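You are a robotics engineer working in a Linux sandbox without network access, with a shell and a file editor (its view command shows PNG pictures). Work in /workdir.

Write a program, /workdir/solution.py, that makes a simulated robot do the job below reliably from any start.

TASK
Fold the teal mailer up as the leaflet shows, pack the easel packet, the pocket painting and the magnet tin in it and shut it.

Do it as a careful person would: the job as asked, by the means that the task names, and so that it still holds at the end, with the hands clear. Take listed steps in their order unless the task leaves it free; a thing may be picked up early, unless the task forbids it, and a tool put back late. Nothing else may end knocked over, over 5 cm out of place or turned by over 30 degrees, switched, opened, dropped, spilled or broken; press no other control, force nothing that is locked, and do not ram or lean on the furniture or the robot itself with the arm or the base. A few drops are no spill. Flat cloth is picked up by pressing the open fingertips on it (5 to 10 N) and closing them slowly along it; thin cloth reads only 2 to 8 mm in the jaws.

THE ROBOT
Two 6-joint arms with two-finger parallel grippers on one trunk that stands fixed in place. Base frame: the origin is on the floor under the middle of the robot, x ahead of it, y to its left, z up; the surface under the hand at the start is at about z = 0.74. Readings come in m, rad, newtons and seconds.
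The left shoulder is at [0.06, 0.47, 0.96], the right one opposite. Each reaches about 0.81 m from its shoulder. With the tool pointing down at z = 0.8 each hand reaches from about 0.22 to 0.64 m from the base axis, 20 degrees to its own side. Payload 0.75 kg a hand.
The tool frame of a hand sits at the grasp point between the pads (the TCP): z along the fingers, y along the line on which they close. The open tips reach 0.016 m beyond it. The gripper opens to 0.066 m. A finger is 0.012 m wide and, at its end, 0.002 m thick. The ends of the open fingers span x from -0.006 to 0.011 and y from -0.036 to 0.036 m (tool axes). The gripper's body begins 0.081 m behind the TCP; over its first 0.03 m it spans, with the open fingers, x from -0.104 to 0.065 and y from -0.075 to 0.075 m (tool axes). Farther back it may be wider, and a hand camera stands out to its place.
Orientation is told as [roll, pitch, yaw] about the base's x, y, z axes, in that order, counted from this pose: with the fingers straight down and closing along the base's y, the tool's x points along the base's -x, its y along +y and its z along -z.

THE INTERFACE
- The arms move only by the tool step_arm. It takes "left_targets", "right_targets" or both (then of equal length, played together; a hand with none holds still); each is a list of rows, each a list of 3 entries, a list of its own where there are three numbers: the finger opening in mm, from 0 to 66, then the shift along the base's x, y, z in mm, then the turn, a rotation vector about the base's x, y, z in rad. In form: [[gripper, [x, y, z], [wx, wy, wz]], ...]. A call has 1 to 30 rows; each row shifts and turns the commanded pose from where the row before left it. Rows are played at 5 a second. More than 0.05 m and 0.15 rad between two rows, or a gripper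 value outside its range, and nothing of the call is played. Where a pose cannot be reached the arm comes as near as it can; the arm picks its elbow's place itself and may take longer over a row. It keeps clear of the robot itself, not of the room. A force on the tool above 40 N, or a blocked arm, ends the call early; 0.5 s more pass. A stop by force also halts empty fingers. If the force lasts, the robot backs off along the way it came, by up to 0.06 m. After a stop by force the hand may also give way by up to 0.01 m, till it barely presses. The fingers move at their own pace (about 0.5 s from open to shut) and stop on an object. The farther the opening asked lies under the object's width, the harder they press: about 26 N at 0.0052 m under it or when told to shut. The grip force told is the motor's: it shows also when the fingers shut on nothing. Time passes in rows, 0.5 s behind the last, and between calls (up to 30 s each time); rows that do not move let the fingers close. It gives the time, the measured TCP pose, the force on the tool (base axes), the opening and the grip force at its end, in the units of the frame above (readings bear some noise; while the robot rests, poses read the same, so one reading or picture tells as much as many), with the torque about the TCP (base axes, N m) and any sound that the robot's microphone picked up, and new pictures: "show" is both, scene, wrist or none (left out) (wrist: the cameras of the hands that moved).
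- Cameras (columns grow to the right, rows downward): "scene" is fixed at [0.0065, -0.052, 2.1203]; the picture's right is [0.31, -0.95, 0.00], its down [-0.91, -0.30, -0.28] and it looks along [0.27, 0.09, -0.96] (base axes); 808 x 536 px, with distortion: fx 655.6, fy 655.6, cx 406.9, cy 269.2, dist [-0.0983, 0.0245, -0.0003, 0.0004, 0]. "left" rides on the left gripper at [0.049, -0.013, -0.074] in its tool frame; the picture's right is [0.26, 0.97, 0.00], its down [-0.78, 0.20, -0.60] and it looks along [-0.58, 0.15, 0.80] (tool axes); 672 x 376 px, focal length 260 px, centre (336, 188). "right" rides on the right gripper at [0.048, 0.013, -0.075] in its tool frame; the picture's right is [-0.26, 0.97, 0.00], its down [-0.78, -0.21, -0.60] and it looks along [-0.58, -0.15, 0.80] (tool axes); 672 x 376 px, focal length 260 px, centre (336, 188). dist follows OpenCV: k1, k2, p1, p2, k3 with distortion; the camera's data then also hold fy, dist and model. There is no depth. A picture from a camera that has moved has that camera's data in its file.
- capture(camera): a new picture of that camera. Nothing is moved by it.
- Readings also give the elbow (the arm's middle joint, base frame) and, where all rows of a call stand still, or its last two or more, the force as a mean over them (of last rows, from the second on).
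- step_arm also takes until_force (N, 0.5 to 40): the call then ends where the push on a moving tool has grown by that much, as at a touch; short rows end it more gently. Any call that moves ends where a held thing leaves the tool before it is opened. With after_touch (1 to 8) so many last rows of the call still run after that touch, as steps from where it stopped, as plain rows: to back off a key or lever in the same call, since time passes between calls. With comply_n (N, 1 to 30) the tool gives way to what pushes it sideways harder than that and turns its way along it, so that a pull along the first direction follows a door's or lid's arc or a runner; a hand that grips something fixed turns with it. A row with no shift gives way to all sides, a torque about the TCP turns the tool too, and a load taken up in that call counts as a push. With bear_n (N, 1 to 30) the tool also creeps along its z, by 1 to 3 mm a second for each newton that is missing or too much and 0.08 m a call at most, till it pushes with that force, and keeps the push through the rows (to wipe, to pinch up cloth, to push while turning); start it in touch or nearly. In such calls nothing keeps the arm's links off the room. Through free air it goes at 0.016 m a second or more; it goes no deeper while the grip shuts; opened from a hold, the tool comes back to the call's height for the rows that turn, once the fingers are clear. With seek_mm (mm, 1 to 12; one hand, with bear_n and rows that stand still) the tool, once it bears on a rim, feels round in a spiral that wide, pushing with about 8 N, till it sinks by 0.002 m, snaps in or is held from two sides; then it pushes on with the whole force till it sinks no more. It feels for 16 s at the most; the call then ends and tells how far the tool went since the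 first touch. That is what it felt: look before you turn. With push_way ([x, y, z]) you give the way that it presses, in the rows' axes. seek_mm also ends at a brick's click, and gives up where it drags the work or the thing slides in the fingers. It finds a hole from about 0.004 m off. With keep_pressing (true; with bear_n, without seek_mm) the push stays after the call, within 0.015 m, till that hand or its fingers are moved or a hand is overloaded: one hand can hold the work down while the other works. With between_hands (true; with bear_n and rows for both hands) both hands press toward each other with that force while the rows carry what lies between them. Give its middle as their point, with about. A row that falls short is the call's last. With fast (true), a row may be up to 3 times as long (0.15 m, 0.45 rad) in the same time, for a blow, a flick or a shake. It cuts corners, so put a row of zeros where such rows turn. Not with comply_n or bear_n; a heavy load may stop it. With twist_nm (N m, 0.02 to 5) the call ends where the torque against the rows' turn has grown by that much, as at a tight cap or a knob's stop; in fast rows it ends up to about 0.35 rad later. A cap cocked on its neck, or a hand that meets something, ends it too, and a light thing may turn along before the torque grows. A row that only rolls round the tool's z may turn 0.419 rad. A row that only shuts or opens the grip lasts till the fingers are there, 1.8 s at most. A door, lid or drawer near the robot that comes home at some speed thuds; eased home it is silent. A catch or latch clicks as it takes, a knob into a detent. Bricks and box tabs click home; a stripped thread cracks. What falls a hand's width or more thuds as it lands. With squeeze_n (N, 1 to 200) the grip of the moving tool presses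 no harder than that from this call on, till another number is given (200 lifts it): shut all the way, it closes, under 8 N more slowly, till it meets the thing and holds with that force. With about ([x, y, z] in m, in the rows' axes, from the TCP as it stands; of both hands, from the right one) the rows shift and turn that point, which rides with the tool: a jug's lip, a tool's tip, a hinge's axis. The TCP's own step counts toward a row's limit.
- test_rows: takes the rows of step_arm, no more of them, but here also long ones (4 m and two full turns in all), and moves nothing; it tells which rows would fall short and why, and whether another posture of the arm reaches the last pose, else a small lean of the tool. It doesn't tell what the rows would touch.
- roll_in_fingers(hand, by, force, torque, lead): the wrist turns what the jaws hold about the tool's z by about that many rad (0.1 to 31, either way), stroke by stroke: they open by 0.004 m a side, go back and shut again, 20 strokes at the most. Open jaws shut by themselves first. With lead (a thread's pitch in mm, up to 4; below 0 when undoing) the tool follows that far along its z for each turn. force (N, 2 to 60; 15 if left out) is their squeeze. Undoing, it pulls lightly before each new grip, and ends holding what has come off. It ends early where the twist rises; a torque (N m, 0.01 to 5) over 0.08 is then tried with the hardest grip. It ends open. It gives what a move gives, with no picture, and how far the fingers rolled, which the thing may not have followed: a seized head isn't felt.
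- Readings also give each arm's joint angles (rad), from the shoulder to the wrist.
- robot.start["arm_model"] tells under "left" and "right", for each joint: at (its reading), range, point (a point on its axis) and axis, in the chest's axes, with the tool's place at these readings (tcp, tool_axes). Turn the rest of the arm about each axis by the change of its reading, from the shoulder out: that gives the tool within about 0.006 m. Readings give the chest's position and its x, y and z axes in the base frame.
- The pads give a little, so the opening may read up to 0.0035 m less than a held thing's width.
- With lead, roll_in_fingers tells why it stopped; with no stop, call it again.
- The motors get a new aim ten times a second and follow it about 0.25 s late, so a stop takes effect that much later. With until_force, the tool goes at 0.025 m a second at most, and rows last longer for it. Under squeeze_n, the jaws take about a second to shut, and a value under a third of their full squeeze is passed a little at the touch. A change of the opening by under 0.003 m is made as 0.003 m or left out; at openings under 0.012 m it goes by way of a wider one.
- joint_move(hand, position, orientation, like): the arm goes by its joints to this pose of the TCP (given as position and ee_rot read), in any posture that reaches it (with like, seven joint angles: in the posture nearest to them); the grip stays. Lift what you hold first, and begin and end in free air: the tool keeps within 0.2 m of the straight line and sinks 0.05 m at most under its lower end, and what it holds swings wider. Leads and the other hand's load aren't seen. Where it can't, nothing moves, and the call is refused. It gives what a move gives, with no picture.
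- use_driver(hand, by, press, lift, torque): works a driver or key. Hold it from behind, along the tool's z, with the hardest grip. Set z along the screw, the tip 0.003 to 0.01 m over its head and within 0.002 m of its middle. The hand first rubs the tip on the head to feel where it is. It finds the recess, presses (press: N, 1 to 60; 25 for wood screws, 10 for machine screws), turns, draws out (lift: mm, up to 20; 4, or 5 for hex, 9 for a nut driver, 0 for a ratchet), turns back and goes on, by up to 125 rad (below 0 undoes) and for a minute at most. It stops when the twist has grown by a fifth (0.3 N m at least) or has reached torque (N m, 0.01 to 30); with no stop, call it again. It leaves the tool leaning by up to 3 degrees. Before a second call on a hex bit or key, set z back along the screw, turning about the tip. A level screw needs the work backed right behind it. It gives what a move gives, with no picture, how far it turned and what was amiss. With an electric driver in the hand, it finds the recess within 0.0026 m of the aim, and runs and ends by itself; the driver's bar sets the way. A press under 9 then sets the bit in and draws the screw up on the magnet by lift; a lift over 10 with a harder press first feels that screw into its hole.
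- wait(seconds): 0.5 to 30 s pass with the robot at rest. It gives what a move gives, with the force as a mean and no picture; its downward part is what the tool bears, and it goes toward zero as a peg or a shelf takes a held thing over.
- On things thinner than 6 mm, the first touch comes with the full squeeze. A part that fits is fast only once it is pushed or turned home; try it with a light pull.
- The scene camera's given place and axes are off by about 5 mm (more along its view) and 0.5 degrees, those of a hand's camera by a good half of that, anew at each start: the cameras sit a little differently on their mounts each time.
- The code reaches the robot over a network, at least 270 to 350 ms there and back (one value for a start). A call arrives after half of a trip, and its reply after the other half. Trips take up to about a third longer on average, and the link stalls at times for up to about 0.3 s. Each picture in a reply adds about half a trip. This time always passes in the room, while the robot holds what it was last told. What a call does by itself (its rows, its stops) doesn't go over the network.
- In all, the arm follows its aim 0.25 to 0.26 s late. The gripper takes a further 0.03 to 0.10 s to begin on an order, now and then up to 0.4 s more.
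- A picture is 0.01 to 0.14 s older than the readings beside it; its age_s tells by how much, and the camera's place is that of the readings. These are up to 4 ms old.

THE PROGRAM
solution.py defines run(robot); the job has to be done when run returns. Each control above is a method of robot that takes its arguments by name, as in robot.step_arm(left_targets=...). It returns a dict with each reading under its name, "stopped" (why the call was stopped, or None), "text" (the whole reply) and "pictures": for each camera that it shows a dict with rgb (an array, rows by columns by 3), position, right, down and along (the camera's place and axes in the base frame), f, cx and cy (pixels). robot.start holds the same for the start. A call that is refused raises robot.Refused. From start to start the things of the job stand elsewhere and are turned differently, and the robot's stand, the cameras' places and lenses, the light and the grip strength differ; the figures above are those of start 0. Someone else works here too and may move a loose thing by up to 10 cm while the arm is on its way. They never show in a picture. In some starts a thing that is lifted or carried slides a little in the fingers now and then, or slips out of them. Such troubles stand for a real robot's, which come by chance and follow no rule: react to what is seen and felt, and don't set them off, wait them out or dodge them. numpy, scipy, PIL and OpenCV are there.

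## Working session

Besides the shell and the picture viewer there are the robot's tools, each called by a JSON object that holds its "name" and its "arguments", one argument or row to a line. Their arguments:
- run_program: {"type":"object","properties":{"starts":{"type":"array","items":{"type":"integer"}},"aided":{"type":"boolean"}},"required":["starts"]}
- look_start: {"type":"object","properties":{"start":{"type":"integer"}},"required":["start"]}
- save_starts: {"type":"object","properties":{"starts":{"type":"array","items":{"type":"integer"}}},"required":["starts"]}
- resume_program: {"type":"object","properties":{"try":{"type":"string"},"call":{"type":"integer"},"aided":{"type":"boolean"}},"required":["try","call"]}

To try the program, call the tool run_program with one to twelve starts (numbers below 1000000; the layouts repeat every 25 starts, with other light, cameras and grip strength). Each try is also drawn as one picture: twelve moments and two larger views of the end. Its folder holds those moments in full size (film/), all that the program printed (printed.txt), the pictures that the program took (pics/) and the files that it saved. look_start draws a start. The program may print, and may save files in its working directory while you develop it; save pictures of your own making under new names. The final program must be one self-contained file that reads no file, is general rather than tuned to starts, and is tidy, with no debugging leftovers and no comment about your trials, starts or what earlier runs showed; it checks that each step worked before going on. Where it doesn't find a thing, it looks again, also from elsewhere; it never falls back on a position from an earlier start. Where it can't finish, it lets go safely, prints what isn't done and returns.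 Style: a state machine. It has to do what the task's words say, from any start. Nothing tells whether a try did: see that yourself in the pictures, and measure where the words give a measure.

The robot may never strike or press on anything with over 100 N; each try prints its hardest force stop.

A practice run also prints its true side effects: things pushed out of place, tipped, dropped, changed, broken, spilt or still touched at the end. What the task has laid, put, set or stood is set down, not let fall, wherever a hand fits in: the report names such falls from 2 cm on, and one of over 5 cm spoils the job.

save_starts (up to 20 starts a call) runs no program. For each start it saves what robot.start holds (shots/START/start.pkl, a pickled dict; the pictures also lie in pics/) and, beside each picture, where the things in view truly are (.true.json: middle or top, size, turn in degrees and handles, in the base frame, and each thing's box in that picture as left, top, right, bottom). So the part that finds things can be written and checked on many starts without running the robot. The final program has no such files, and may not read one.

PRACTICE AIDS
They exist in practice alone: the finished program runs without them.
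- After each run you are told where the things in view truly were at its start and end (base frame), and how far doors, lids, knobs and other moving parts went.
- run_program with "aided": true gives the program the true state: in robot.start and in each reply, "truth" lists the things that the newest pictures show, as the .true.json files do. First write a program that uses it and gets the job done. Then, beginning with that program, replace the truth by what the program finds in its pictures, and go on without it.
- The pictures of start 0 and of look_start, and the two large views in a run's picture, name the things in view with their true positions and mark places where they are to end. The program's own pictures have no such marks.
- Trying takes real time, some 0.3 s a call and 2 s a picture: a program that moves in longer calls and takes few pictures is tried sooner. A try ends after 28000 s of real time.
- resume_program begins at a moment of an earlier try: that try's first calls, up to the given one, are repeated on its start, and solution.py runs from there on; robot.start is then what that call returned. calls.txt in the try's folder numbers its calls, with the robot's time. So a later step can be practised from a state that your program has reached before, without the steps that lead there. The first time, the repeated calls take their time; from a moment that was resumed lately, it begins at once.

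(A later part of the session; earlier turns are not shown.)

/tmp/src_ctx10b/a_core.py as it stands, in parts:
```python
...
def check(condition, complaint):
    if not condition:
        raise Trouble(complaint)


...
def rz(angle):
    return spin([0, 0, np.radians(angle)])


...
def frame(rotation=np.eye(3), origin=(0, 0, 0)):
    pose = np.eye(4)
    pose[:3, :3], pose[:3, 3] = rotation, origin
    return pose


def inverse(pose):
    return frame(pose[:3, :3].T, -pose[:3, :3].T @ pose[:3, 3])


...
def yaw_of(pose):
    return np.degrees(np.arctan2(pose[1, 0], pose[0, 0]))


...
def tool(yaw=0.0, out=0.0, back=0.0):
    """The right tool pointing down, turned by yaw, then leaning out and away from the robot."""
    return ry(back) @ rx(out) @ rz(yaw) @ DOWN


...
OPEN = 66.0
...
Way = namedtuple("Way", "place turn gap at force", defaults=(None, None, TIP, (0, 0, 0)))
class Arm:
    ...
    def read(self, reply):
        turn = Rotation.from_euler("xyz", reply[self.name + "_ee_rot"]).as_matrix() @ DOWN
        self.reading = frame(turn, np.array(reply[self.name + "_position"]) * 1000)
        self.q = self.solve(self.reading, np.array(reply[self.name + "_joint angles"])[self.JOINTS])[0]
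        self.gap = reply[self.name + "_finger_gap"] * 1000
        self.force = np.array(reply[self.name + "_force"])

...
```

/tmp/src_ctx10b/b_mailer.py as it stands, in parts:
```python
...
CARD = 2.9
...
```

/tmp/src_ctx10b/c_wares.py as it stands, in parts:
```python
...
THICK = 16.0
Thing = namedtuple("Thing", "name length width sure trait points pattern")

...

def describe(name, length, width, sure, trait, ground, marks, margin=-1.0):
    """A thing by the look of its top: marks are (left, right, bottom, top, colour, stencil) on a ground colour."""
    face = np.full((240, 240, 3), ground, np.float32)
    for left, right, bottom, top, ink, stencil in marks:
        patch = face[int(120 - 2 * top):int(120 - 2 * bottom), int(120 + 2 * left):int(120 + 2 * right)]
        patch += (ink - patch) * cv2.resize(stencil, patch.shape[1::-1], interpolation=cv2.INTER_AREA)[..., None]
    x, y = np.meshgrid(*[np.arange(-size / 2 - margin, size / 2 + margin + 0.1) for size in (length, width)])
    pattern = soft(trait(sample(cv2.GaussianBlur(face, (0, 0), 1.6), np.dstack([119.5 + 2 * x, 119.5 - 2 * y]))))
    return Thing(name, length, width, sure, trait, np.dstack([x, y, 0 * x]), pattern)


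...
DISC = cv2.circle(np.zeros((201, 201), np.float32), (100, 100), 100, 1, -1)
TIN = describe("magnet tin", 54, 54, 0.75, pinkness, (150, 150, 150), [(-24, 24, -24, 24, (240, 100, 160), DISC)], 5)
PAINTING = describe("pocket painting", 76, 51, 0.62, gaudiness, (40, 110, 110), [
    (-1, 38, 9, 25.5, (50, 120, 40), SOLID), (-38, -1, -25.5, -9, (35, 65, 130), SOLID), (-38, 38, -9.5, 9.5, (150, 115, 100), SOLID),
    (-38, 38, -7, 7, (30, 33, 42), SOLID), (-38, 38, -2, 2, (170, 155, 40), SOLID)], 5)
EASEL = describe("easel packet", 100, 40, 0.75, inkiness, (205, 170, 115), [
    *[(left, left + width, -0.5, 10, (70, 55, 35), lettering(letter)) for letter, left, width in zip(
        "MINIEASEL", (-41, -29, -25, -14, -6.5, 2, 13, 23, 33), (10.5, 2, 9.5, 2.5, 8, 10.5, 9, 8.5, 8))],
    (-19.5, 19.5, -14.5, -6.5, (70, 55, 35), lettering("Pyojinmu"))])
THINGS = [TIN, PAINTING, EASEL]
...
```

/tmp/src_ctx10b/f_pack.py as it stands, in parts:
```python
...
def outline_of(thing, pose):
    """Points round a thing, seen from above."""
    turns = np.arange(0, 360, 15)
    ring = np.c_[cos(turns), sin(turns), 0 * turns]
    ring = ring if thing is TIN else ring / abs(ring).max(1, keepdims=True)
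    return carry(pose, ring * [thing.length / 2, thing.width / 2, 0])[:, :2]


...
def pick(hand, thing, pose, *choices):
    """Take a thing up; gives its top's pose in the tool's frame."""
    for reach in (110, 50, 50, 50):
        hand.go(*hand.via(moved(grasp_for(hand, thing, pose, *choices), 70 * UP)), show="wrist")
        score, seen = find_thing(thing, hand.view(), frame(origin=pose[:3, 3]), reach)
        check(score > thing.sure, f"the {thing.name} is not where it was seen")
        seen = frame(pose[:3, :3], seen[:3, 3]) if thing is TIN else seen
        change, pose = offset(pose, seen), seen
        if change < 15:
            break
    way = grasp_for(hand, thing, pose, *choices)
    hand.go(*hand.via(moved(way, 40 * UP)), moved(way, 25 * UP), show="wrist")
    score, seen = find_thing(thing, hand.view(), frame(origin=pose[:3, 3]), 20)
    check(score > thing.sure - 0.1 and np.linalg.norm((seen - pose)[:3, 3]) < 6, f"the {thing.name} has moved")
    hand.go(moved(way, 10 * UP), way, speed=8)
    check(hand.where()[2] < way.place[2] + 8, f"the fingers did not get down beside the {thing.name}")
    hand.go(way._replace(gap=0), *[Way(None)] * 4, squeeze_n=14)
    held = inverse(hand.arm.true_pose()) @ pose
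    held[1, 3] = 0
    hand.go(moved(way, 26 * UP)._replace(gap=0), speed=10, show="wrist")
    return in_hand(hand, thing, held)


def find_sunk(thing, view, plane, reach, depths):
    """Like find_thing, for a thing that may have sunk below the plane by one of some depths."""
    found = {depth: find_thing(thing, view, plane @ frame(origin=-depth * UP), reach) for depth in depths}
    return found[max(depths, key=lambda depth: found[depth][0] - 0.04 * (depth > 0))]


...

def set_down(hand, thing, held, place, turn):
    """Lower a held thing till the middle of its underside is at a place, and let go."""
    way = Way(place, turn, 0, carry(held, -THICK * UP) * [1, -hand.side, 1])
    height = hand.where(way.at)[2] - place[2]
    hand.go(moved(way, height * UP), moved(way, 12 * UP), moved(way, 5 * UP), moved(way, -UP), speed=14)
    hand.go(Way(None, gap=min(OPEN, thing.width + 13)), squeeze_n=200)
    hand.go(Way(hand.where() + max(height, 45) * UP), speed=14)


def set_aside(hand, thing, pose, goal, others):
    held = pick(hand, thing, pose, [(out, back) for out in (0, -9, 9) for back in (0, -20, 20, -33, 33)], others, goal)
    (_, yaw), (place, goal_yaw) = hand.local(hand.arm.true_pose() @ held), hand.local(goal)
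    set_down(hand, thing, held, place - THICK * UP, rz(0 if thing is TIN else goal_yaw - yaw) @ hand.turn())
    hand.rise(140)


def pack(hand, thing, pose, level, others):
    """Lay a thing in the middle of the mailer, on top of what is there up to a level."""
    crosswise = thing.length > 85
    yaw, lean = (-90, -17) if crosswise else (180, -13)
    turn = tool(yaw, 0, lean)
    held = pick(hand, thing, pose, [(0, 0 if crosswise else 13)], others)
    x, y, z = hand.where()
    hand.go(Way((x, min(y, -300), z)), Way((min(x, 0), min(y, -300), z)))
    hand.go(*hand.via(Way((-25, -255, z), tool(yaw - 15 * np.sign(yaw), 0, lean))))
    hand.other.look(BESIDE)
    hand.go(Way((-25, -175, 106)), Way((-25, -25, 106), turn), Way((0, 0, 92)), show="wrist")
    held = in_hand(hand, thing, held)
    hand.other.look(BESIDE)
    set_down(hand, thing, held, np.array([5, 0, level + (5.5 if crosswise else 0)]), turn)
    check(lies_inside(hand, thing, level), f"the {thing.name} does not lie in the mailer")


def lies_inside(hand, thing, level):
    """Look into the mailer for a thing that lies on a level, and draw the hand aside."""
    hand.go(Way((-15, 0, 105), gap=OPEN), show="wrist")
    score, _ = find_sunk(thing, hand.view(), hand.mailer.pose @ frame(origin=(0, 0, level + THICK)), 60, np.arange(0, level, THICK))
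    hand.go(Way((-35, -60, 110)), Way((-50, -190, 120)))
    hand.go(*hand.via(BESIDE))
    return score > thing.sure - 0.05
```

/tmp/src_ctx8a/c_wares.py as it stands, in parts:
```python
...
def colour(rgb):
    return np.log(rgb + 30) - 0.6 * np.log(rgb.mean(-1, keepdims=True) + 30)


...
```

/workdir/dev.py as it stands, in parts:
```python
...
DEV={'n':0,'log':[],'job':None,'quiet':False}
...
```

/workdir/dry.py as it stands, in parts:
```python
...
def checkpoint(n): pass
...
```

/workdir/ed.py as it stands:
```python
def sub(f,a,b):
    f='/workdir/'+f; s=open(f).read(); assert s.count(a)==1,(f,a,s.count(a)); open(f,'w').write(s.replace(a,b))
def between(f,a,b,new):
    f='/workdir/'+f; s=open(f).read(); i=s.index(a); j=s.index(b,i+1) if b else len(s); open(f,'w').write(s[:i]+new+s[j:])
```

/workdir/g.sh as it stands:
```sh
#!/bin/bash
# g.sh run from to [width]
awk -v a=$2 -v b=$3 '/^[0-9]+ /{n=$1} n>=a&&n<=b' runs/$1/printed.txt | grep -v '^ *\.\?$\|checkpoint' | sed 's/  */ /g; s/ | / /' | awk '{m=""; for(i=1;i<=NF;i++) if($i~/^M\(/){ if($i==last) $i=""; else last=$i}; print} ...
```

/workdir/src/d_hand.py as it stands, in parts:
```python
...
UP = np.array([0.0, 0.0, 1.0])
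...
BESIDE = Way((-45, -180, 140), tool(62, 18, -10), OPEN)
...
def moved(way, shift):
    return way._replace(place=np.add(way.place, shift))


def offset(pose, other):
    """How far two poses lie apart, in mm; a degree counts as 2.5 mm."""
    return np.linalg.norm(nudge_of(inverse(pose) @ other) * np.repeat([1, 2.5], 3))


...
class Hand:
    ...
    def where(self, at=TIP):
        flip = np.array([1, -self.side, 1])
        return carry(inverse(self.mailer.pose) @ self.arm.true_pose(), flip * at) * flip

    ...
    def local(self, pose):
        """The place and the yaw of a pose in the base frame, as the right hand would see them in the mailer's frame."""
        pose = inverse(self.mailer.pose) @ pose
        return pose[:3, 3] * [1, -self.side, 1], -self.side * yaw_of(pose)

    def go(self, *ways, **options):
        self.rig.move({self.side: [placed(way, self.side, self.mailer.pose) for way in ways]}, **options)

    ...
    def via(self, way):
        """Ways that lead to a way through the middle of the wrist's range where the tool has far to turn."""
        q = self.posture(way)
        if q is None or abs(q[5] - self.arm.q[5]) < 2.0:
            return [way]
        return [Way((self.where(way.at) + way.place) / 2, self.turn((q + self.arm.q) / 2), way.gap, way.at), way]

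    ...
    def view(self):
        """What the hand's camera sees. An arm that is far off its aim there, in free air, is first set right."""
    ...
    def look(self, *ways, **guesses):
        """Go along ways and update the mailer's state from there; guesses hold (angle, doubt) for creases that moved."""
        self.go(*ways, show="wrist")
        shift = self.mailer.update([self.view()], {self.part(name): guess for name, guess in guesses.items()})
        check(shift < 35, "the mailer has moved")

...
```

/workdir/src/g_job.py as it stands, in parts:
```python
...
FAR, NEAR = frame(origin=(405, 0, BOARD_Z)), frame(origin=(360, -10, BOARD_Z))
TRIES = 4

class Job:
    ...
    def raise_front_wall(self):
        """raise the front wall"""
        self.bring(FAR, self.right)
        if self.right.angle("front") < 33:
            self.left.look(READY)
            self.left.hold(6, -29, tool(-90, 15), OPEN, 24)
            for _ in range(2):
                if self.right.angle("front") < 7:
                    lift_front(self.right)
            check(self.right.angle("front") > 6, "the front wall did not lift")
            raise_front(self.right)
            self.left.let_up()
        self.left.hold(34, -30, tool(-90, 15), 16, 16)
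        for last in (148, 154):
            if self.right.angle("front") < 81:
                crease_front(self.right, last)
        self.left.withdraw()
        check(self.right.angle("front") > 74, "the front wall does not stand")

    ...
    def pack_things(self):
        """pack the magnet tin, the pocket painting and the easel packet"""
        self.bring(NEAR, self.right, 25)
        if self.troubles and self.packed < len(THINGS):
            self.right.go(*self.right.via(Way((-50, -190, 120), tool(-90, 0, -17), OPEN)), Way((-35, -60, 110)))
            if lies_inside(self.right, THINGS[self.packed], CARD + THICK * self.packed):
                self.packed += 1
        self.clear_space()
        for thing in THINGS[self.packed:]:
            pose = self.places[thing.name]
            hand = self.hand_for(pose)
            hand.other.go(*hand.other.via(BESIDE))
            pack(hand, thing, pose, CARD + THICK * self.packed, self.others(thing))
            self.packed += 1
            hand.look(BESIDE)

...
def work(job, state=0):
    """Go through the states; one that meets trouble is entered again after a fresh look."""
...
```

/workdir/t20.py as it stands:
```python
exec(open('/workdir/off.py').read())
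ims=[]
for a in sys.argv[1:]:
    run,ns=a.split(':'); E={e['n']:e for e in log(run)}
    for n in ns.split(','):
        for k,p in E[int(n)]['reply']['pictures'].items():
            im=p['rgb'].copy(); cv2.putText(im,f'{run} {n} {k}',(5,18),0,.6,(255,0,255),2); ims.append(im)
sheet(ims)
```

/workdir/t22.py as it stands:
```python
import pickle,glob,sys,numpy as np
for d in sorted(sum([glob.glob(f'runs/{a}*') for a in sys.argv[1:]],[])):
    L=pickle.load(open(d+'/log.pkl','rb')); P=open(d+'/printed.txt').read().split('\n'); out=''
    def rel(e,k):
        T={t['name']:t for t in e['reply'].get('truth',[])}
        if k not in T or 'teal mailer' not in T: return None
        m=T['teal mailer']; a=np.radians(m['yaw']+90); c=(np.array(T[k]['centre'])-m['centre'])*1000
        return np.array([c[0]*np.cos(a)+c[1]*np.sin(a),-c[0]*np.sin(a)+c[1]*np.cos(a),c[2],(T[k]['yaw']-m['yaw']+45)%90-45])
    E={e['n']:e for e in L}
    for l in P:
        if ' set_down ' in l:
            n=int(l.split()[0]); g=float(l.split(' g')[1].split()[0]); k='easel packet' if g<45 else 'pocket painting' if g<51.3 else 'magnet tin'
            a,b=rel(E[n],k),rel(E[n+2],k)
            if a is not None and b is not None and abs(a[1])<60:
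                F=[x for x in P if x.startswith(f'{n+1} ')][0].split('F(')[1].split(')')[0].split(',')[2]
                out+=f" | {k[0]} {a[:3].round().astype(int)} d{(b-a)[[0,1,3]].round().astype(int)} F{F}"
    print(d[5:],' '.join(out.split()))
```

```bash
cd /workdir; ./g.sh 065_start54 369 377 200; cat src/f_lid.py
```

```text
369 l(-43,177,139) e(2,-3,-1) F(-2,1,0) g64.2 M(360,-14)y2 
 see (370,-12)y2 LT=90[93] LI=90[86] RT=90[86] RI=90[94] 
370 r(0,-2,92) e(0,-2,0) F(-4,-6,1) g38.7 
 find easel 0.95 (366,-18,99) y-88 [(360,-19,98) y-88 t17]
 find easel 0.89 (368,-21,93) y-88 [(360,-19,98) y-88 t17]
 find easel 0.79 (369,-24,88) y-89 [(360,-19,98) y-88 t17]
371 l(-43,177,139) e(2,-3,-1) F(-1,0,1) g64.2 
 see (371,-13)y3 LT=90[93] LI=90[86] RT=90[86] RI=90[94] misfit 0.25
372 set_down r(7,2,42) e(2,-2,2) F(0,0,3) g38.7 M(361,-14)y2 
373 r(9,1,44) e(4,-2,4) F(-1,-3,7) g52.4 
374 r(8,2,97) e(-1,0,2) F(0,1,-3) g52.8 
375 lies_inside r(-16,1,104) e(-1,1,-1) F(3,7,-2) g65.8 
 find easel 0.92 (383,11,43) y-107 [(376,11,43) y-106 t0]
 find easel 0.85 (388,8,27) y-105 [(376,11,43) y-106 t0]
 find easel 0.68 (390,-4,11) y-107 [(376,11,43) y-106 t0]
376 r(-49,-191,117) e(1,-1,-3) F(3,4,-2) g65.8 
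377 r(-44,-179,142) e(1,1,2) F(-2,-1,-1) g65.8 


# --------------------------------------------------------------------- lid

FLANK = Way((-10, -175, 135), rz(-10) @ tool(0, 62), OPEN)
LEVEL = Way((-38, -170, 80), rz(-10) @ tool(80, 62), OPEN)
TO_BACK = [Way(place, rz(yaw) @ tool(66, 58), 0) for place, yaw in (((80, -170, 70), 10), ((78, -48, 28), 18), ((52, -48, 28), 27))]


def fold_wing(hand, last=155):
    def way(angle):
        turn = rz(np.interp(angle, [30, 150], [24, -12])) @ tool(0, 62)
        return Way(hand.on("wing", (152, -110, -5), wing=angle), turn, 0)

    hand.look(FLANK, lid=(hand.angle("lid"), 5))
    first = hand.angle("wing") - 20
    hand.go(moved(way(first), (10, -55, 20)), way(first))
    hand.go(*map(way, span(first, last)), speed=7)
    hand.pause(4)
    hand.go(*map(way, span(last, 60, 18)))
    hand.look(FLANK, lid=(hand.angle("lid"), 8), wing=(80, 35))


def bend_by_flap(hand, held, rest):
    """Pinch the tuck flap from the side, hold lid and flap at one pair of angles and let them go at another."""
    def way(lid, flap, gap=0.0, away=0.0):
        turn = ry(90 - hand.angle("back") - lid - flap) @ tool(-90, 85)
        return Way(hand.on("flap", (269, -55, CARD / 2), lid=lid, flap=flap) - away * turn[:, 2], turn, gap)

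    first = (hand.angle("lid"), hand.angle("flap"))
    hand.look(way(*first, 50, 90), lid=(first[0], 5), flap=(first[1], 8))
    first = (hand.angle("lid"), hand.angle("flap"))
    hand.go(way(*first, 50), speed=15)
    hand.go(way(*first))
    check(0.7 < hand.arm.gap < 6, "the tuck flap is not in the jaws")
    hand.go(*[way(*pair) for pair in np.linspace(first, held, 8)], speed=7)
    hand.pause(3)
    hand.go(*[way(*pair) for pair in np.linspace(held, rest, 7)])
    hand.go(way(*rest, 30))
    hand.look(way(*rest, 30, 50), FLANK, lid=(rest[0], 8), flap=(rest[1], 15))


def fold_flap(hand):
    bend_by_flap(hand, (hand.angle("lid"), 108), (hand.angle("lid"), 60))
    check(hand.angle("flap") > 40, "the tuck flap does not stay bent")


def reopen_lid(hand):
    """Bend a half shut lid upright again, while the other hand presses on a side wall."""
    ridge = Way((-25, -84, 72), tool(0, 45), 0)
    path = [BESIDE, moved(ridge, (0, -30, 35)), moved(ridge, (0, -2, 8))]
    hand.other.look(BESIDE)
    hand.other.go(*path)
    hand.other.go(ridge, ridge._replace(force=-7 * UP), ridge._replace(force=-14 * UP), speed=4)
    hand.go(BESIDE, FLANK)
    bend_by_flap(hand, (-10, 66), (8, 54))
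    hand.go(BESIDE)
    hand.other.go(ridge, *path[::-1], speed=15)
    check(hand.angle("lid") < 25, "the lid does not stay open")


def tuck_flap(hand):
    """With one finger on the flap and the other over the lid, lower the lid and lead the flap behind the front wall."""
    def on_flap(lid, flap=117):
        return Way(hand.on("flap", (265, 5, 0), lid=lid, flap=flap), tool(-82, 5, -25), 54, (3, -27, 16))

    def on_lid(lid):
        gap = np.interp(lid, [68, 80], [54, OPEN])
        return Way(hand.on("lid", (171, 12, 0), lid=lid), tool(-82, 5, np.interp(lid, [68, 90], [-8, 10])), gap, (3, gap / 2, 16))

    hand.other.go(FLANK, *TO_BACK[:-1])
    hand.other.go(TO_BACK[-1], speed=4)
    hand.look(Way((-40, -90, 225), tool(-45, 10, -20), OPEN), lid=(hand.angle("lid"), 5), flap=(hand.angle("flap"), 5))
    first = (hand.angle("lid"), hand.angle("flap"))
    hand.go(moved(on_flap(*first), (-10, 0, 30)), on_flap(*first), speed=20)
    hand.go(*[on_flap(*pair) for pair in np.linspace(first, (47, 115), 14)], *map(on_flap, span(51, 62, 4)), speed=6)
    hand.go(*[on_flap(62)._replace(turn=tool(-82, 5, lean)) for lean in span(-22, -8, 3)])
    hand.go(*map(on_lid, span(70, 80, 3)), speed=3)
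    hand.go(*map(on_lid, span(80, 90, 3)), on_lid(90)._replace(force=-8 * UP), speed=3)
    hand.other.go(*TO_BACK[-2::-1], FLANK, BESIDE)
    hand.rise(150)
    look_at_lid(hand)
    check(hand.angle("lid") > 70, "the tuck flap did not go in")


def press_lid(hand):
    way = Way((-40, -5, 71), tool(0, 0, -8), OPEN)
    hand.go(moved(way, (0, 0, 50)))
    hand.go(way, way._replace(force=-8 * UP), way._replace(force=-16 * UP), speed=5)
    hand.pause(4)
    hand.go(way, moved(way, (0, 0, 50)), speed=6)
    look_at_lid(hand)


def look_at_lid(hand):
    """Seen level from the side, a lid that is not down stands out over the walls."""
    hand.mailer.angles["flap"] = 89
    hand.look(BESIDE, FLANK, LEVEL, lid=(90, 18))
    if hand.angle("lid") < 70:
        hand.mailer.angles["flap"] = 56
    hand.go(FLANK, BESIDE)
```

```bash
cd /workdir; python t22.py 058 065 2>&1 | cut -c1-150
```

```text
058_start10 | m [ 4 0 11] d[0 1 0] F7 | p [ 4 -1 26] d[-1 6 -2] F1 | e [ 5 -1 48] d[0 0 0] F2
058_start16 | m [ 3 1 10] d[1 0 0] F1 | p [ 3 -1 26] d[ 0 2 -1] F0 | e [ 4 2 48] d[ 0 -2 1] F8
058_start19 | m [ 5 2 11] d[0 0 0] F1 | p [ 4 -1 26] d[0 0 0] F0 | e [ 5 0 48] d[0 0 0] F2
058_start20 | m [ 3 3 10] d[ 1 -1 0] F6 | p [ 3 0 26] d[0 0 0] F1 | e [ 5 -2 47] d[-1 -2 0] F7
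058_start24 | m [ 5 2 10] d[0 1 0] F7 | p [ 7 2 26] d[0 0 0] F1 | e [ 4 1 48] d[0 0 0] F1
058_start25 | m [ 6 0 10] d[0 1 0] F7 | p [ 5 0 26] d[0 6 0] F1 | e [ 5 1 48] d[ 0 -1 0] F8
058_start3 | m [ 7 2 10] d[0 0 0] F7 | p [ 6 2 26] d[0 2 0] F1
058_start34 | m [ 5 -3 10] d[0 0 0] F0 | p [ 5 -1 26] d[-1 -2 0] F-1 | e [ 5 -1 47] d[ 1 -1 0] F8
058_start36 | m [ 5 1 10] d[0 0 0] F7 | p [ 4 0 26] d[ 0 -1 0] F2 | e [ 1 -2 48] d[ 0 -2 1] F8
058_start38 | m [ 7 2 10] d[-1 0 0] F6 | p [ 6 -1 26] d[-1 4 0] F7 | e [ 4 0 48] d[1 0 0] F8
058_start39 | m [ 5 1 10] d[1 1 0] F6 | p [ 5 0 26] d[-1 6 1] F2 | e [ 3 -1 48] d[-1 0 1] F3
058_start40 | m [ 2 -1 10] d[-1 0 0] F6 | p [ 3 -3 26] d[0 1 0] F2 | e [ 5 1 48] d[-1 -1 1] F7
065_start42 | m [ 5 1 10] d[ 0 -1 0] F6
065_start43 | m [ 8 -2 10] d[0 0 0] F0 | p [ 7 -2 26] d[0 0 0] F0 | e [ 3 0 48] d[-2 -1 0] F7
065_start46 
065_start47 | m [ 7 2 10] d[-1 0 0] F7 | p [ 6 0 26] d[0 6 0] F6 | e [ 1 -3 48] d[-1 0 1] F3
065_start48 | m [ 5 1 11] d[0 1 0] F6 | p [ 4 1 26] d[0 0 0] F1 | e [ 6 -1 47] d[-2 -2 1] F8
065_start50 | m [ 5 1 10] d[0 0 0] F6 | p [ 3 1 26] d[ 1 -1 0] F1 | e [ 4 2 48] d[2 0 1] F6
065_start52 | m [ 3 1 10] d[ 0 -1 0] F5 | p [ 2 0 26] d[0 0 0] F1 | e [ 3 2 47] d[2 0 1] F2
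065_start54 | m [ 6 1 10] d[1 0 0] F6 | p [ 5 2 26] d[0 0 0] F1 | e [ 6 -1 48] d[ 10 26 -18] F7
065_start56 | m [ 3 0 10] d[0 0 1] F6 | p [ 2 0 26] d[0 0 0] F0 | e [ 3 3 48] d[ 1 -2 1] F6
065_start57 
065_start58 | m [ 4 2 10] d[0 1 0] F4 | p [ 4 0 26] d[-2 5 -1] F6 | e [ 3 1 47] d[ 1 -2 0] F7
065_start62 | m [ 7 0 10] d[0 0 0] F0 | p [ 5 0 26] d[ 0 -1 0] F0 | e [ 7 -2 47] d[-1 -2 0] F7
```

```bash
cd /workdir; cat > /tmp/e.py <<'EOF'
exec(open('/workdir/ed.py').read())
sub('src/c_wares.py','"name length width sure trait points pattern")','"name length width sure fair trait points pattern")')
sub('src/c_wares.py','''def describe(name, length, width, sure, trait, ground, marks, margin=-1.0):
    """A thing by the look of its top: marks are (left, right, bottom, top, colour, stencil) on a ground colour."""''',
'''def describe(name, length, width, sure, fair, trait, ground, marks, margin=-1.0):
    """A thing by the look of its top: marks are (left, right, bottom, top, colour, stencil) on a ground colour.

    A sure likeness tells the thing anywhere; a fair one will do at the very pose where it is expected.
    """''')
sub('src/c_wares.py','Thing(name, length, width, sure, trait,','Thing(name, length, width, sure, fair, trait,')
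sub('src/c_wares.py','54, 54, 0.75,','54, 54, 0.75, 0.6,')
sub('src/c_wares.py','76, 51, 0.62,','76, 51, 0.62, 0.4,')
sub('src/c_wares.py','100, 40, 0.75,','100, 40, 0.75, 0.65,')
sub('src/f_pack.py','''        check(score > thing.sure, f"the {thing.name} is not where it was seen")
        seen = frame(pose[:3, :3], seen[:3, 3]) if thing is TIN else seen
        change, pose = offset(pose, seen), seen
''','''        seen = frame(pose[:3, :3], seen[:3, 3]) if thing is TIN else seen
        change, pose = offset(pose, seen), seen
        check(score > (thing.fair if change < 15 else thing.sure), f"the {thing.name} is not where it was seen")
''')
sub('src/f_pack.py','check(score > thing.sure - 0.1 and','check(score > thing.fair and')
between('src/f_pack.py','''    set_down(hand, thing, held, np.array([5, 0, level''',None,'''    set_down(hand, thing, held, place, turn)
    for last in (False, False, True):
        pose = find_inside(hand, thing, level)
        check(pose is not None, f"the {thing.name} does not lie in the mailer")
        x, y = outline_of(thing, inverse(hand.mailer.pose) @ pose).T
        if last or (x.min() > -44 and abs(y).max() < 70):
            break
        straighten(hand, thing, pose, Way(place + 2 * UP, turn, 0))
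    leave_inside(hand)


def straighten(hand, thing, pose, goal):
    """Move a thing that lies in the mailer out of the way of the wings and the tuck flap."""
    (x, y, _), yaw = hand.local(pose)
    skew = 0 if thing is TIN else (yaw - yaw_of(goal.turn) + 90) % 180 - 90
    way = Way((x, y, goal.place[2]), rz(skew) @ goal.turn, min(OPEN, thing.width + 14))
    hand.go(moved(way, 45 * UP), moved(way, 15 * UP), moved(way, 2 * UP), speed=8)
    check(hand.where()[2] < way.place[2] + 8, f"the fingers did not get down beside the {thing.name}")
    hand.go(way._replace(gap=0), *[Way(None)] * 4, squeeze_n=10)
    hand.go(moved(way, 2 * UP)._replace(gap=0), moved(goal, 2 * UP), speed=5)
    hand.go(Way(None, gap=way.gap), squeeze_n=200)
    hand.go(Way(goal.place + 50 * UP), speed=14)


def find_inside(hand, thing, level):
    """Look into the mailer for a thing that lies on a level or has slid off it; gives its pose or None."""
    for place in ((-15, 0, 105), (-25, -25, 112), (-25, 25, 112)):
        hand.go(Way(place, gap=OPEN), show="wrist")
        score, pose = find_sunk(thing, hand.view(), hand.mailer.pose @ frame(origin=(0, 0, level + THICK)), 60, np.arange(0, level, THICK))
        if score > thing.sure - 0.05:
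            return pose
    return None


def leave_inside(hand):
    hand.go(Way((-35, -60, 110)), Way((-50, -190, 120)))
    hand.go(*hand.via(BESIDE))
''')
sub('src/f_pack.py','''    turn = tool(yaw, 0, lean)
    held = pick(''','''    place, turn = np.array([5, 0, level + (5.5 if crosswise else 0)]), tool(yaw, 0, lean)
    held = pick(''')
sub('src/g_job.py','''            if lies_inside(self.right, THINGS[self.packed], CARD + THICK * self.packed):
                self.packed += 1
''','''            self.packed += find_inside(self.right, THINGS[self.packed], CARD + THICK * self.packed) is not None
            leave_inside(self.right)
''')
sub('src/g_job.py','OPEN, 24)','OPEN, 22)')
sub('src/g_job.py','TRIES = 4','TRIES = 6')
EOF
python /tmp/e.py; cat e.py
cat > e1.py <<'EOF'
def experiment(job,L,R):
    hand,thing,level=R,EASEL,CARD+32
    place,turn=np.array([5,0,level+5.5]),tool(-90,0,-17)
    for last in (False, False, True):
        pose = find_inside(hand, thing, level)
        check(pose is not None, f"the {thing.name} does not lie in the mailer")
        x, y = outline_of(thing, inverse(hand.mailer.pose) @ pose).T
        if last or (x.min() > -44 and abs(y).max() < 70):
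            break
        straighten(hand, thing, pose, Way(place + 2 * UP, turn, 0))
    leave_inside(hand); job.packed=3; hand.look(BESIDE)
    DEV['quiet']=True
    print(work(job,11))
EOF
python build.py e1.py 065_start54 374
```

```text
def experiment(job,L,R):
    globals()['TRIES']=3
    print('UNDONE',work(job,0))
resume 065_start54 call 374
```

{"name": "resume_program", "arguments": {
  "try": "065_start54",
  "call": 374,
  "aided": true
}}

```text
start 54: the program ran to its end; ended at 1014 s after 2 calls; force stops 1, the hardest at 40 N; side effects: order box lid is still touched; picture: runs/066_start54/film.png
truly, at the start (base frame, m): teal mailer middle [0.272, 0.058, 0.75], turned -90.0 degrees; easel packet middle [0.423, -0.292, 0.757], turned 98.0 degrees; teal mailer inside top [0.276, 0.058, 0.752], turned -90.0 degrees; pocket painting middle [0.421, 0.414, 0.757], turned -57.0 degrees; magnet tin middle [0.473, 0.247, 0.757], turned 162.0 degrees; teal mailer right back ear middle [0.36, -0.05, 0.75], turned to 0.0 degrees (shut 90.0, open 0.0); teal mailer right outer wall middle [0.273, -0.065, 0.75], turned to -0.0 degrees (shut 90.0, open 0.0); teal mailer back wall middle [0.36, 0.059, 0.75], turned to -0.0 degrees (shut 90.0, open 0.0); teal mailer right wall top middle [0.273, -0.103, 0.75], turned to -0.0 degrees (shut 90.0, open 0.0); packing board middle [0.352, 0.059, 0.744], turned -90.0 degrees; teal mailer right lid wing middle [0.448, -0.043, 0.75], turned to 0.0 degrees (shut 90.0, open 0.0); teal mailer right inner wall middle [0.273, -0.14, 0.75], turned to 0.0 degrees (shut 90.0, open 0.0); teal mailer lid middle [0.447, 0.06, 0.75], turned to -0.0 degrees (shut 90.0, open 0.0); teal mailer front wall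 middle [0.183, 0.058, 0.75], turned to 0.0 degrees (shut 90.0, open 0.0); teal mailer left back ear middle [0.358, 0.168, 0.75], turned to 0.0 degrees (shut 90.0, open 0.0); teal mailer tuck flap middle [0.53, 0.06, 0.75], turned to -0.0 degrees (shut 90.0, open 0.0)
truly, at the end (base frame, m): teal mailer middle [0.362, -0.015, 0.75], turned -87.0 degrees; easel packet middle [0.37, 0.0, 0.782], turned -108.0 degrees; teal mailer inside top [0.366, -0.015, 0.752], turned -87.0 degrees; pocket painting middle [0.36, -0.065, 0.768], turned 179.0 degrees; magnet tin middle [0.367, -0.013, 0.76], turned -19.0 degrees; teal mailer back wall middle [0.417, -0.012, 0.785], turned to 88.4 degrees (shut 90.0, open 0.0); teal mailer left inner wall middle [0.357, 0.066, 0.785], turned to 86.4 degrees (shut 90.0, open 0.0); teal mailer left wall top middle [0.357, 0.07, 0.819], turned to 93.0 degrees (shut 90.0, open 0.0); teal mailer left back ear middle [0.388, 0.072, 0.784], turned to 89.5 degrees (shut 90.0, open 0.0); teal mailer left outer wall middle [0.357, 0.074, 0.785], turned to 89.6 degrees (shut 90.0, open 0.0); teal mailer front wall middle [0.308, -0.018, 0.785], turned to 89.4 degrees (shut 90.0, open 0.0); packing board middle [0.354, 0.058, 0.744], turned -89.0 degrees; teal mailer lid middle [0.423, -0.011, 0.872], turned to -4.3 degrees (shut 90.0, open 0.0); teal mailer right inner wall middle [0.367, -0.096, 0.786], turned to 93.8 degrees (shut 90.0, open 0.0); teal mailer right wall top middle [0.367, -0.1, 0.82], turned to 85.5 degrees (shut 90.0, open 0.0); teal mailer left lid wing middle [0.417, 0.091, 0.871], turned to 0.0 degrees (shut 90.0, open 0.0)
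truly, parts that move: teal mailer right back ear turns from 90 (shut) to 0 (open) degrees: 0 at the start, 0 to 156 on the way, 89.5 at the end; teal mailer right outer wall turns from 90 (shut) to 0 (open) degrees: -0 at the start, -0 to 90.5 on the way, 89.6 at the end; teal mailer back wall turns from 90 (shut) to 0 (open) degrees: -0 at the start, -0 to 89.4 on the way, 88.4 at the end; teal mailer right wall top turns from 90 (shut) to 0 (open) degrees: -0 at the start, -0 to 98.3 on the way, 85.5 at the end; teal mailer right lid wing turns from 90 (shut) to 0 (open) degrees: 0 at the start, 0 to 0 on the way, 0 at the end; teal mailer right inner wall turns from 90 (shut) to 0 (open) degrees: 0 at the start, 0 to 103.6 on the way, 93.8 at the end; teal mailer lid turns from 90 (shut) to 0 (open) degrees: -0 at the start, -5.5 to 0.2 on the way, -4.3 at the end; teal mailer front wall turns from 90 (shut) to 0 (open) degrees: 0 at the start, 0 to 144.5 on the way, 89.4 at the end
                                                                                                                                                                                                                                                                                                                                                                                                                                                                                                                                                                                                                                                                                                                                                                                                                                                                                                                                                                                                                                                                                                                                                                                                                                                                                                                                                                                                                                                     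                                                                                                                                                                                                                                                                                                                                                                                                                                                                                                                                                                                                                                                                                                                                                                                                                                                                                                                                                                                                                                                                                                                                             .
```

```bash
cd /workdir; cut -c1-260 runs/066_start54/printed.txt | head -20; python t20.py 065_start54:370,371,375,378
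```

```text
375 find_inside r(-16,0,103) e(-1,0,-2) F(4,7,-1) g65.8 | M(361,-14)y2 F=89 RT=86 LT=93 B=89 RI=94 RFe=90 LI=86 RO=90 LFe=90  
   find easel  0.92 (384,11,43) y-106 [(376,11,43) y-106 t0]
   find easel  0.84 (389,8,27) y-106 [(376,11,43) y-106 t0]
   find easel  0.68 (392,-3,11) y-106 [(376,11,43) y-106 t0]
376 straighten r(22,26,56) e(8,3,12) F(0,2,3) g53.7 | M(362,-15)y3 LBe=90 Lid=-6 LO=90  
CRASH
run:try: experiment(job,job.left,job.right)
experiment:straighten(hand, thing, pose, Way(place + 2 * UP, turn, 0))
straighten:check(hand.where()[2] < way.place[2] + 8, f"the fingers did 
check:raise Trouble(complaint)
Trouble('the fingers did not get down beside the easel packet')
== checkpoint end call 376
                                                                                                                                                                                                                                                                    
```

View /workdir/v/a.png

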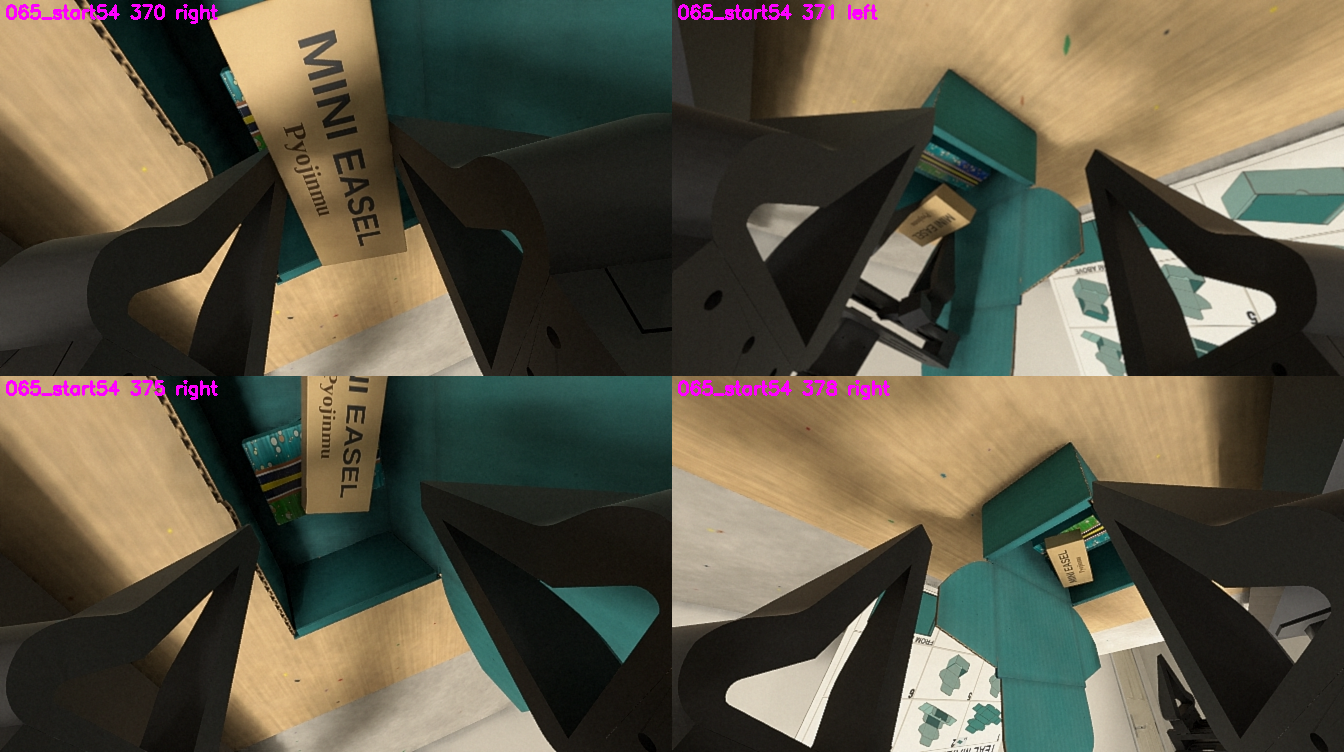

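```bash
cd /workdir; grep -l "THINGS = \[EASEL" runs/*/solution.py | head -20; grep -h "^THINGS" runs/*/solution.py | sort | uniq -c
```

```text
     72 THINGS = [TIN, PAINTING, EASEL]
```

```bash
cd /workdir; ls runs/066_start54 runs/066_start54/film; python - <<'EOF'
import pickle,numpy as np
L=pickle.load(open('/workdir/runs/066_start54/log.pkl','rb'))
for e in L:
    print(e['n'],[(t['name'][:6],(np.array(t['centre'])*1000).round().tolist(),t['yaw'],t['tilt']) for t in e['reply']['truth'] if t['name'][:3] in('eas','poc','mag')])
print(L[-1]['reply']['text'][-600:]); print(len(L[-1]['args']['right_targets']))
EOF
```

```text
runs/066_start54:
calls.txt
ck_end.pkl
film
film.png
log.pkl
pics
printed.txt
solution.py

runs/066_start54/film:
00_0s.png
01_37s.png
02_84s.png
03_126s.png
04_178s.png
05_254s.png
06_318s.png
07_441s.png
08_611s.png
09_757s.png
10_886s.png
11_1014s.png
375 [('easel ', [376.0, 11.0, 792.0], -106.0, 0), ('pocket', [361.0, -13.0, 776.0], -177.0, 0), ('magnet', [365.0, -12.0, 760.0], -20.0, 0)]
376 [('easel ', [374.0, 7.0, 792.0], -109.0, 35), ('pocket', [360.0, -22.0, 776.0], -176.0, 0), ('magnet', [366.0, -13.0, 760.0], -19.0, 0)]
angles: [0.826, 0.077, 0.0, 2.07, 0.145, 0.689, -0.311]
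left_elbow: [0.116, 0.4088, 1.2542]
right_position: [0.3837, 0.0054, 0.8192]
right_ee_rot: [0.337, -0.052, -1.773]
right_force: [0.1, 1.7, 3.2]
right_moment: [-0.06, -0.08, 0.03]
right_finger_gap: 0.0537
right_gripper_force: 0.2
right_joint angles: [1.087, 0.923, 0.0, 0.939, -0.358, 1.251, 2.96]
right_elbow: [0.1881, -0.2259, 1.094]
right joints allow a turn about the tool's z of: [0.0, -5.934]
chest position: [-0.0, 0.0002, 0.9601]
chest axes: [[1.0, 0.0, 0.0001], [0.0, 1.0, 0.0], [-0.0001, 0.0, 1.0]]
stops so far: 1, the hardest at 40 N
12
```

```bash
cd /workdir; cat > /tmp/e.py <<'EOF'
exec(open('/workdir/ed.py').read())
sub('src/c_wares.py','THINGS = [TIN, PAINTING, EASEL]','THINGS = [PAINTING, TIN, EASEL]')
sub('src/g_job.py','pack the magnet tin, the pocket painting and the easel packet','pack the pocket painting, the magnet tin and the easel packet')
sub('src/f_pack.py','(5.5 if crosswise else 0)','(7.5 if crosswise else 0)')
sub('src/f_pack.py','Way(place + 2 * UP, turn, 0))','Way(place, turn, 0))')
between('src/f_pack.py','def straighten','def find_inside','''def straighten(hand, thing, pose, goal):
    """Draw a thing that lies in the mailer out of the way of the wings and the tuck flap."""
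    (x, y, _), _ = hand.local(pose)
    way = Way((np.clip(x, -5, 10), y / 2, goal.place[2] + 2), goal.turn, min(OPEN, thing.width + 20))
    hand.go(moved(way, 45 * UP), moved(way, 15 * UP), moved(way, 3 * UP), speed=8)
    if hand.where()[2] < way.place[2] + 8:
        hand.go(way._replace(gap=0), *[Way(None)] * 4, squeeze_n=10)
        hand.go(moved(way, 2 * UP)._replace(gap=0), moved(goal, (0, -y / 2, 3)), speed=5)
        hand.go(Way(None, gap=way.gap - 7), squeeze_n=200)
    hand.go(Way(hand.where() + 50 * UP), speed=14)


''')
EOF
python /tmp/e.py
cat > e1.py <<'EOF'
_sd=set_down
def set_down(hand,thing,held,place,turn):
    if thing is EASEL and abs(place[1])<5:
        checkpoint('easel'); place=place+[4,22,0]; turn=rz(14)@turn
    _sd(hand,thing,held,place,turn)
def experiment(job,L,R):
    job.pack_things()
EOF
python build.py e1.py 065_start54 s10
```

```text
resume 065_start54 call 323
```

{"name": "resume_program", "arguments": {
  "try": "065_start54",
  "call": 323,
  "aided": true
}}

```text
start 54: the program ran to its end; ended at 1007 s after 54 calls; force stops 1, the hardest at 40 N; side effects: easel packet was let fall 4 cm into its place; picture: runs/067_start54/film.png
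truly, at the start (base frame, m): teal mailer middle [0.272, 0.058, 0.75], turned -90.0 degrees; easel packet middle [0.423, -0.292, 0.757], turned 98.0 degrees; teal mailer inside top [0.276, 0.058, 0.752], turned -90.0 degrees; pocket painting middle [0.421, 0.414, 0.757], turned -57.0 degrees; magnet tin middle [0.473, 0.247, 0.757], turned 162.0 degrees; teal mailer right back ear middle [0.36, -0.05, 0.75], turned to 0.0 degrees (shut 90.0, open 0.0); teal mailer right outer wall middle [0.273, -0.065, 0.75], turned to -0.0 degrees (shut 90.0, open 0.0); teal mailer back wall middle [0.36, 0.059, 0.75], turned to -0.0 degrees (shut 90.0, open 0.0); teal mailer right wall top middle [0.273, -0.103, 0.75], turned to -0.0 degrees (shut 90.0, open 0.0); packing board middle [0.352, 0.059, 0.744], turned -90.0 degrees; teal mailer right lid wing middle [0.448, -0.043, 0.75], turned to 0.0 degrees (shut 90.0, open 0.0); teal mailer right inner wall middle [0.273, -0.14, 0.75], turned to 0.0 degrees (shut 90.0, open 0.0); teal mailer lid middle [0.447, 0.06, 0.75], turned to -0.0 degrees (shut 90.0, open 0.0); teal mailer front wall middle [0.183, 0.058, 0.75], turned to 0.0 degrees (shut 90.0, open 0.0); teal mailer left back ear middle [0.358, 0.168, 0.75], turned to 0.0 degrees (shut 90.0, open 0.0); teal mailer tuck flap middle [0.53, 0.06, 0.75], turned to -0.0 degrees (shut 90.0, open 0.0)
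truly, at the end (base frame, m): teal mailer middle [0.36, -0.012, 0.75], turned -88.0 degrees; easel packet middle [0.39, 0.016, 0.785], turned -87.0 degrees; teal mailer inside top [0.364, -0.011, 0.752], turned -88.0 degrees; pocket painting middle [0.365, -0.014, 0.76], turned -177.0 degrees; magnet tin middle [0.364, -0.015, 0.776], turned 48.0 degrees; teal mailer lid middle [0.416, -0.009, 0.872], turned to -1.2 degrees (shut 90.0, open 0.0); teal mailer left wall top middle [0.356, 0.073, 0.819], turned to 93.1 degrees (shut 90.0, open 0.0); teal mailer front wall middle [0.305, -0.014, 0.785], turned to 89.4 degrees (shut 90.0, open 0.0); teal mailer left lid wing middle [0.412, 0.093, 0.872], turned to 0.0 degrees (shut 90.0, open 0.0); teal mailer left outer wall middle [0.356, 0.077, 0.785], turned to 89.6 degrees (shut 90.0, open 0.0); teal mailer tuck flap middle [0.419, -0.009, 0.955], turned to -0.1 degrees (shut 90.0, open 0.0); teal mailer back wall middle [0.414, -0.009, 0.785], turned to 89.3 degrees (shut 90.0, open 0.0); teal mailer right wall top middle [0.363, -0.097, 0.82], turned to 85.5 degrees (shut 90.0, open 0.0); teal mailer right inner wall middle [0.363, -0.093, 0.786], turned to 93.9 degrees (shut 90.0, open 0.0); packing board middle [0.354, 0.058, 0.744], turned -89.0 degrees; teal mailer right front ear middle [0.333, -0.098, 0.784], turned to 89.5 degrees (shut 90.0, open 0.0)
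truly, parts that move: teal mailer right back ear turns from 90 (shut) to 0 (open) degrees: 0 at the start, 0 to 156 on the way, 89.5 at the end; teal mailer right outer wall turns from 90 (shut) to 0 (open) degrees: -0 at the start, -0 to 90.5 on the way, 89.6 at the end; teal mailer back wall turns from 90 (shut) to 0 (open) degrees: -0 at the start, -0 to 89.4 on the way, 89.3 at the end; teal mailer right wall top turns from 90 (shut) to 0 (open) degrees: -0 at the start, -0 to 98.3 on the way, 85.5 at the end; teal mailer right lid wing turns from 90 (shut) to 0 (open) degrees: 0 at the start, 0 to 0 on the way, 0 at the end; teal mailer right inner wall turns from 90 (shut) to 0 (open) degrees: 0 at the start, 0 to 103.6 on the way, 93.9 at the end; teal mailer lid turns from 90 (shut) to 0 (open) degrees: -0 at the start, -3.7 to 0.2 on the way, -1.2 at the end; teal mailer front wall turns from 90 (shut) to 0 (open) degrees: 0 at the start, 0 to 144.5 on the way, 89.4 at the end
                                                                                                                                                                                                                                                                                                                                                                                                                                                                                                                                                                                                                                                                                                                                                                                                                                                                                                                                                                                                                                                                                                                                                                                                                                                                                                                                                                                                                                                     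                                                                                                                                                                                                                                                                                                                                                                                                                                                                                                                                                                                                                                                                                                                                                                                                                                                                                                                                                                                                                                                                                                                                             .
```

```bash
cd /workdir; python t22.py 067; ./g.sh 067_start54 362 380 170
```

```text
067_start54 | p [ 5 0 10] d[0 0 0] F2 | m [ 6 2 26] d[ 0 -4 1] F1 | e [23 26 68] d[ 10 1 -12] F16
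362 pick r(121,-290,72) e(0,-1,-1) F(-5,-2,0) g65.6 M(360,-12)y2 
 find easel 0.97 (500,-294,8) y99 [(491,-294,8) y99 t0]
363 r(119,-292,28) e(-2,-3,0) F(1,0,2) g65.6 
 find easel 0.97 (499,-293,8) y98 [(491,-294,8) y99 t0]
364 r(119,-291,2) e(-2,-3,-1) F(-1,0,2) g65.6 
365 r(117,-292,1) e(-3,-4,-2) F(-4,-2,1) g38.7 
366 r(122,-290,29) e(2,-1,0) F(-1,0,-3) g38.7 
 find easel 0.97 (501,-291,36) y98 [(493,-293,37) y98 t0]
 find easel 0.88 (501,-289,30) y98 [(493,-293,37) y98 t0]
 find easel 0.77 (502,-287,25) y98 [(493,-293,37) y98 t0]
367 pack r(0,-302,27) e(0,-2,-2) F(5,2,-3) g38.7 
368 r(-25,-255,29) e(0,0,0) F(2,2,-2) g38.7 
369 l(-43,177,140) e(2,-3,0) F(-1,2,-1) g66.0 
 see (370,-10)y2 LT=90[93] LI=90[86] RT=90[86] RI=90[94] 
370 r(0,-2,92) e(0,-2,0) F(-4,-6,0) g38.7 
 find easel 0.95 (365,-16,99) y-88 [(359,-16,99) y-88 t17]
 find easel 0.87 (366,-19,93) y-89 [(359,-16,99) y-88 t17]
 find easel 0.77 (367,-22,88) y-89 [(359,-16,99) y-88 t17]
371 l(-43,177,139) e(2,-3,-1) F(-1,1,1) g66.0 
 see (370,-10)y3 LT=90[93] LI=90[86] RT=90[86] RI=90[94] misfit 0.17
372 set_down r(23,29,66) e(15,3,24) F(-1,-5,17) g38.7  TILT4 Lid=-2
373 r(24,29,66) e(16,3,24) F(-1,-6,16) g52.8  TILT3 Lid=-4
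374 r(22,29,116) e(-1,0,0) F(-1,1,-4) g52.8  TILT3
375 find_inside r(-14,1,105) e(1,1,0) F(4,7,-2) g65.8  Lid=-1
 find easel 0.26 (396,18,43) y-76 [(390,16,36) y-87 t31]
 find easel 0.29 (401,15,27) y-76 [(390,16,36) y-87 t31]
 find easel 0.43 (412,6,11) y-76 [(390,16,36) y-87 t31]
376 r(-22,-23,111) e(3,2,-1) F(4,6,-1) g65.8 
 find easel 0.23 (399,20,43) y-89 [(390,16,36) y-87 t31]
 find easel 0.34 (404,17,27) y-80 [(390,16,36) y-87 t31]
 find easel 0.44 (413,16,11) y-78 [(390,16,36) y-87 t31]
377 r(-24,26,113) e(1,1,1) F(-3,-6,1) g65.8 
 find easel 0.16 (398,18,43) y-76 [(390,16,36) y-87 t31]
 find easel 0.18 (406,16,27) y-75 [(390,16,36) y-87 t31]
 find easel 0.19 (404,16,11) y-93 [(390,16,36) y-87 t31]
CRASH
run:try: experiment(job,job.left,job.right)
experiment:job.pack_things()
pack_things:pack(hand, thing, pose, CARD + THICK * self.packed, self.oth
pack:check(pose is not None, f"the {thing.name} does not lie in t
check:raise Trouble(complaint)
Trouble('the easel packet does not lie in the mailer')
```

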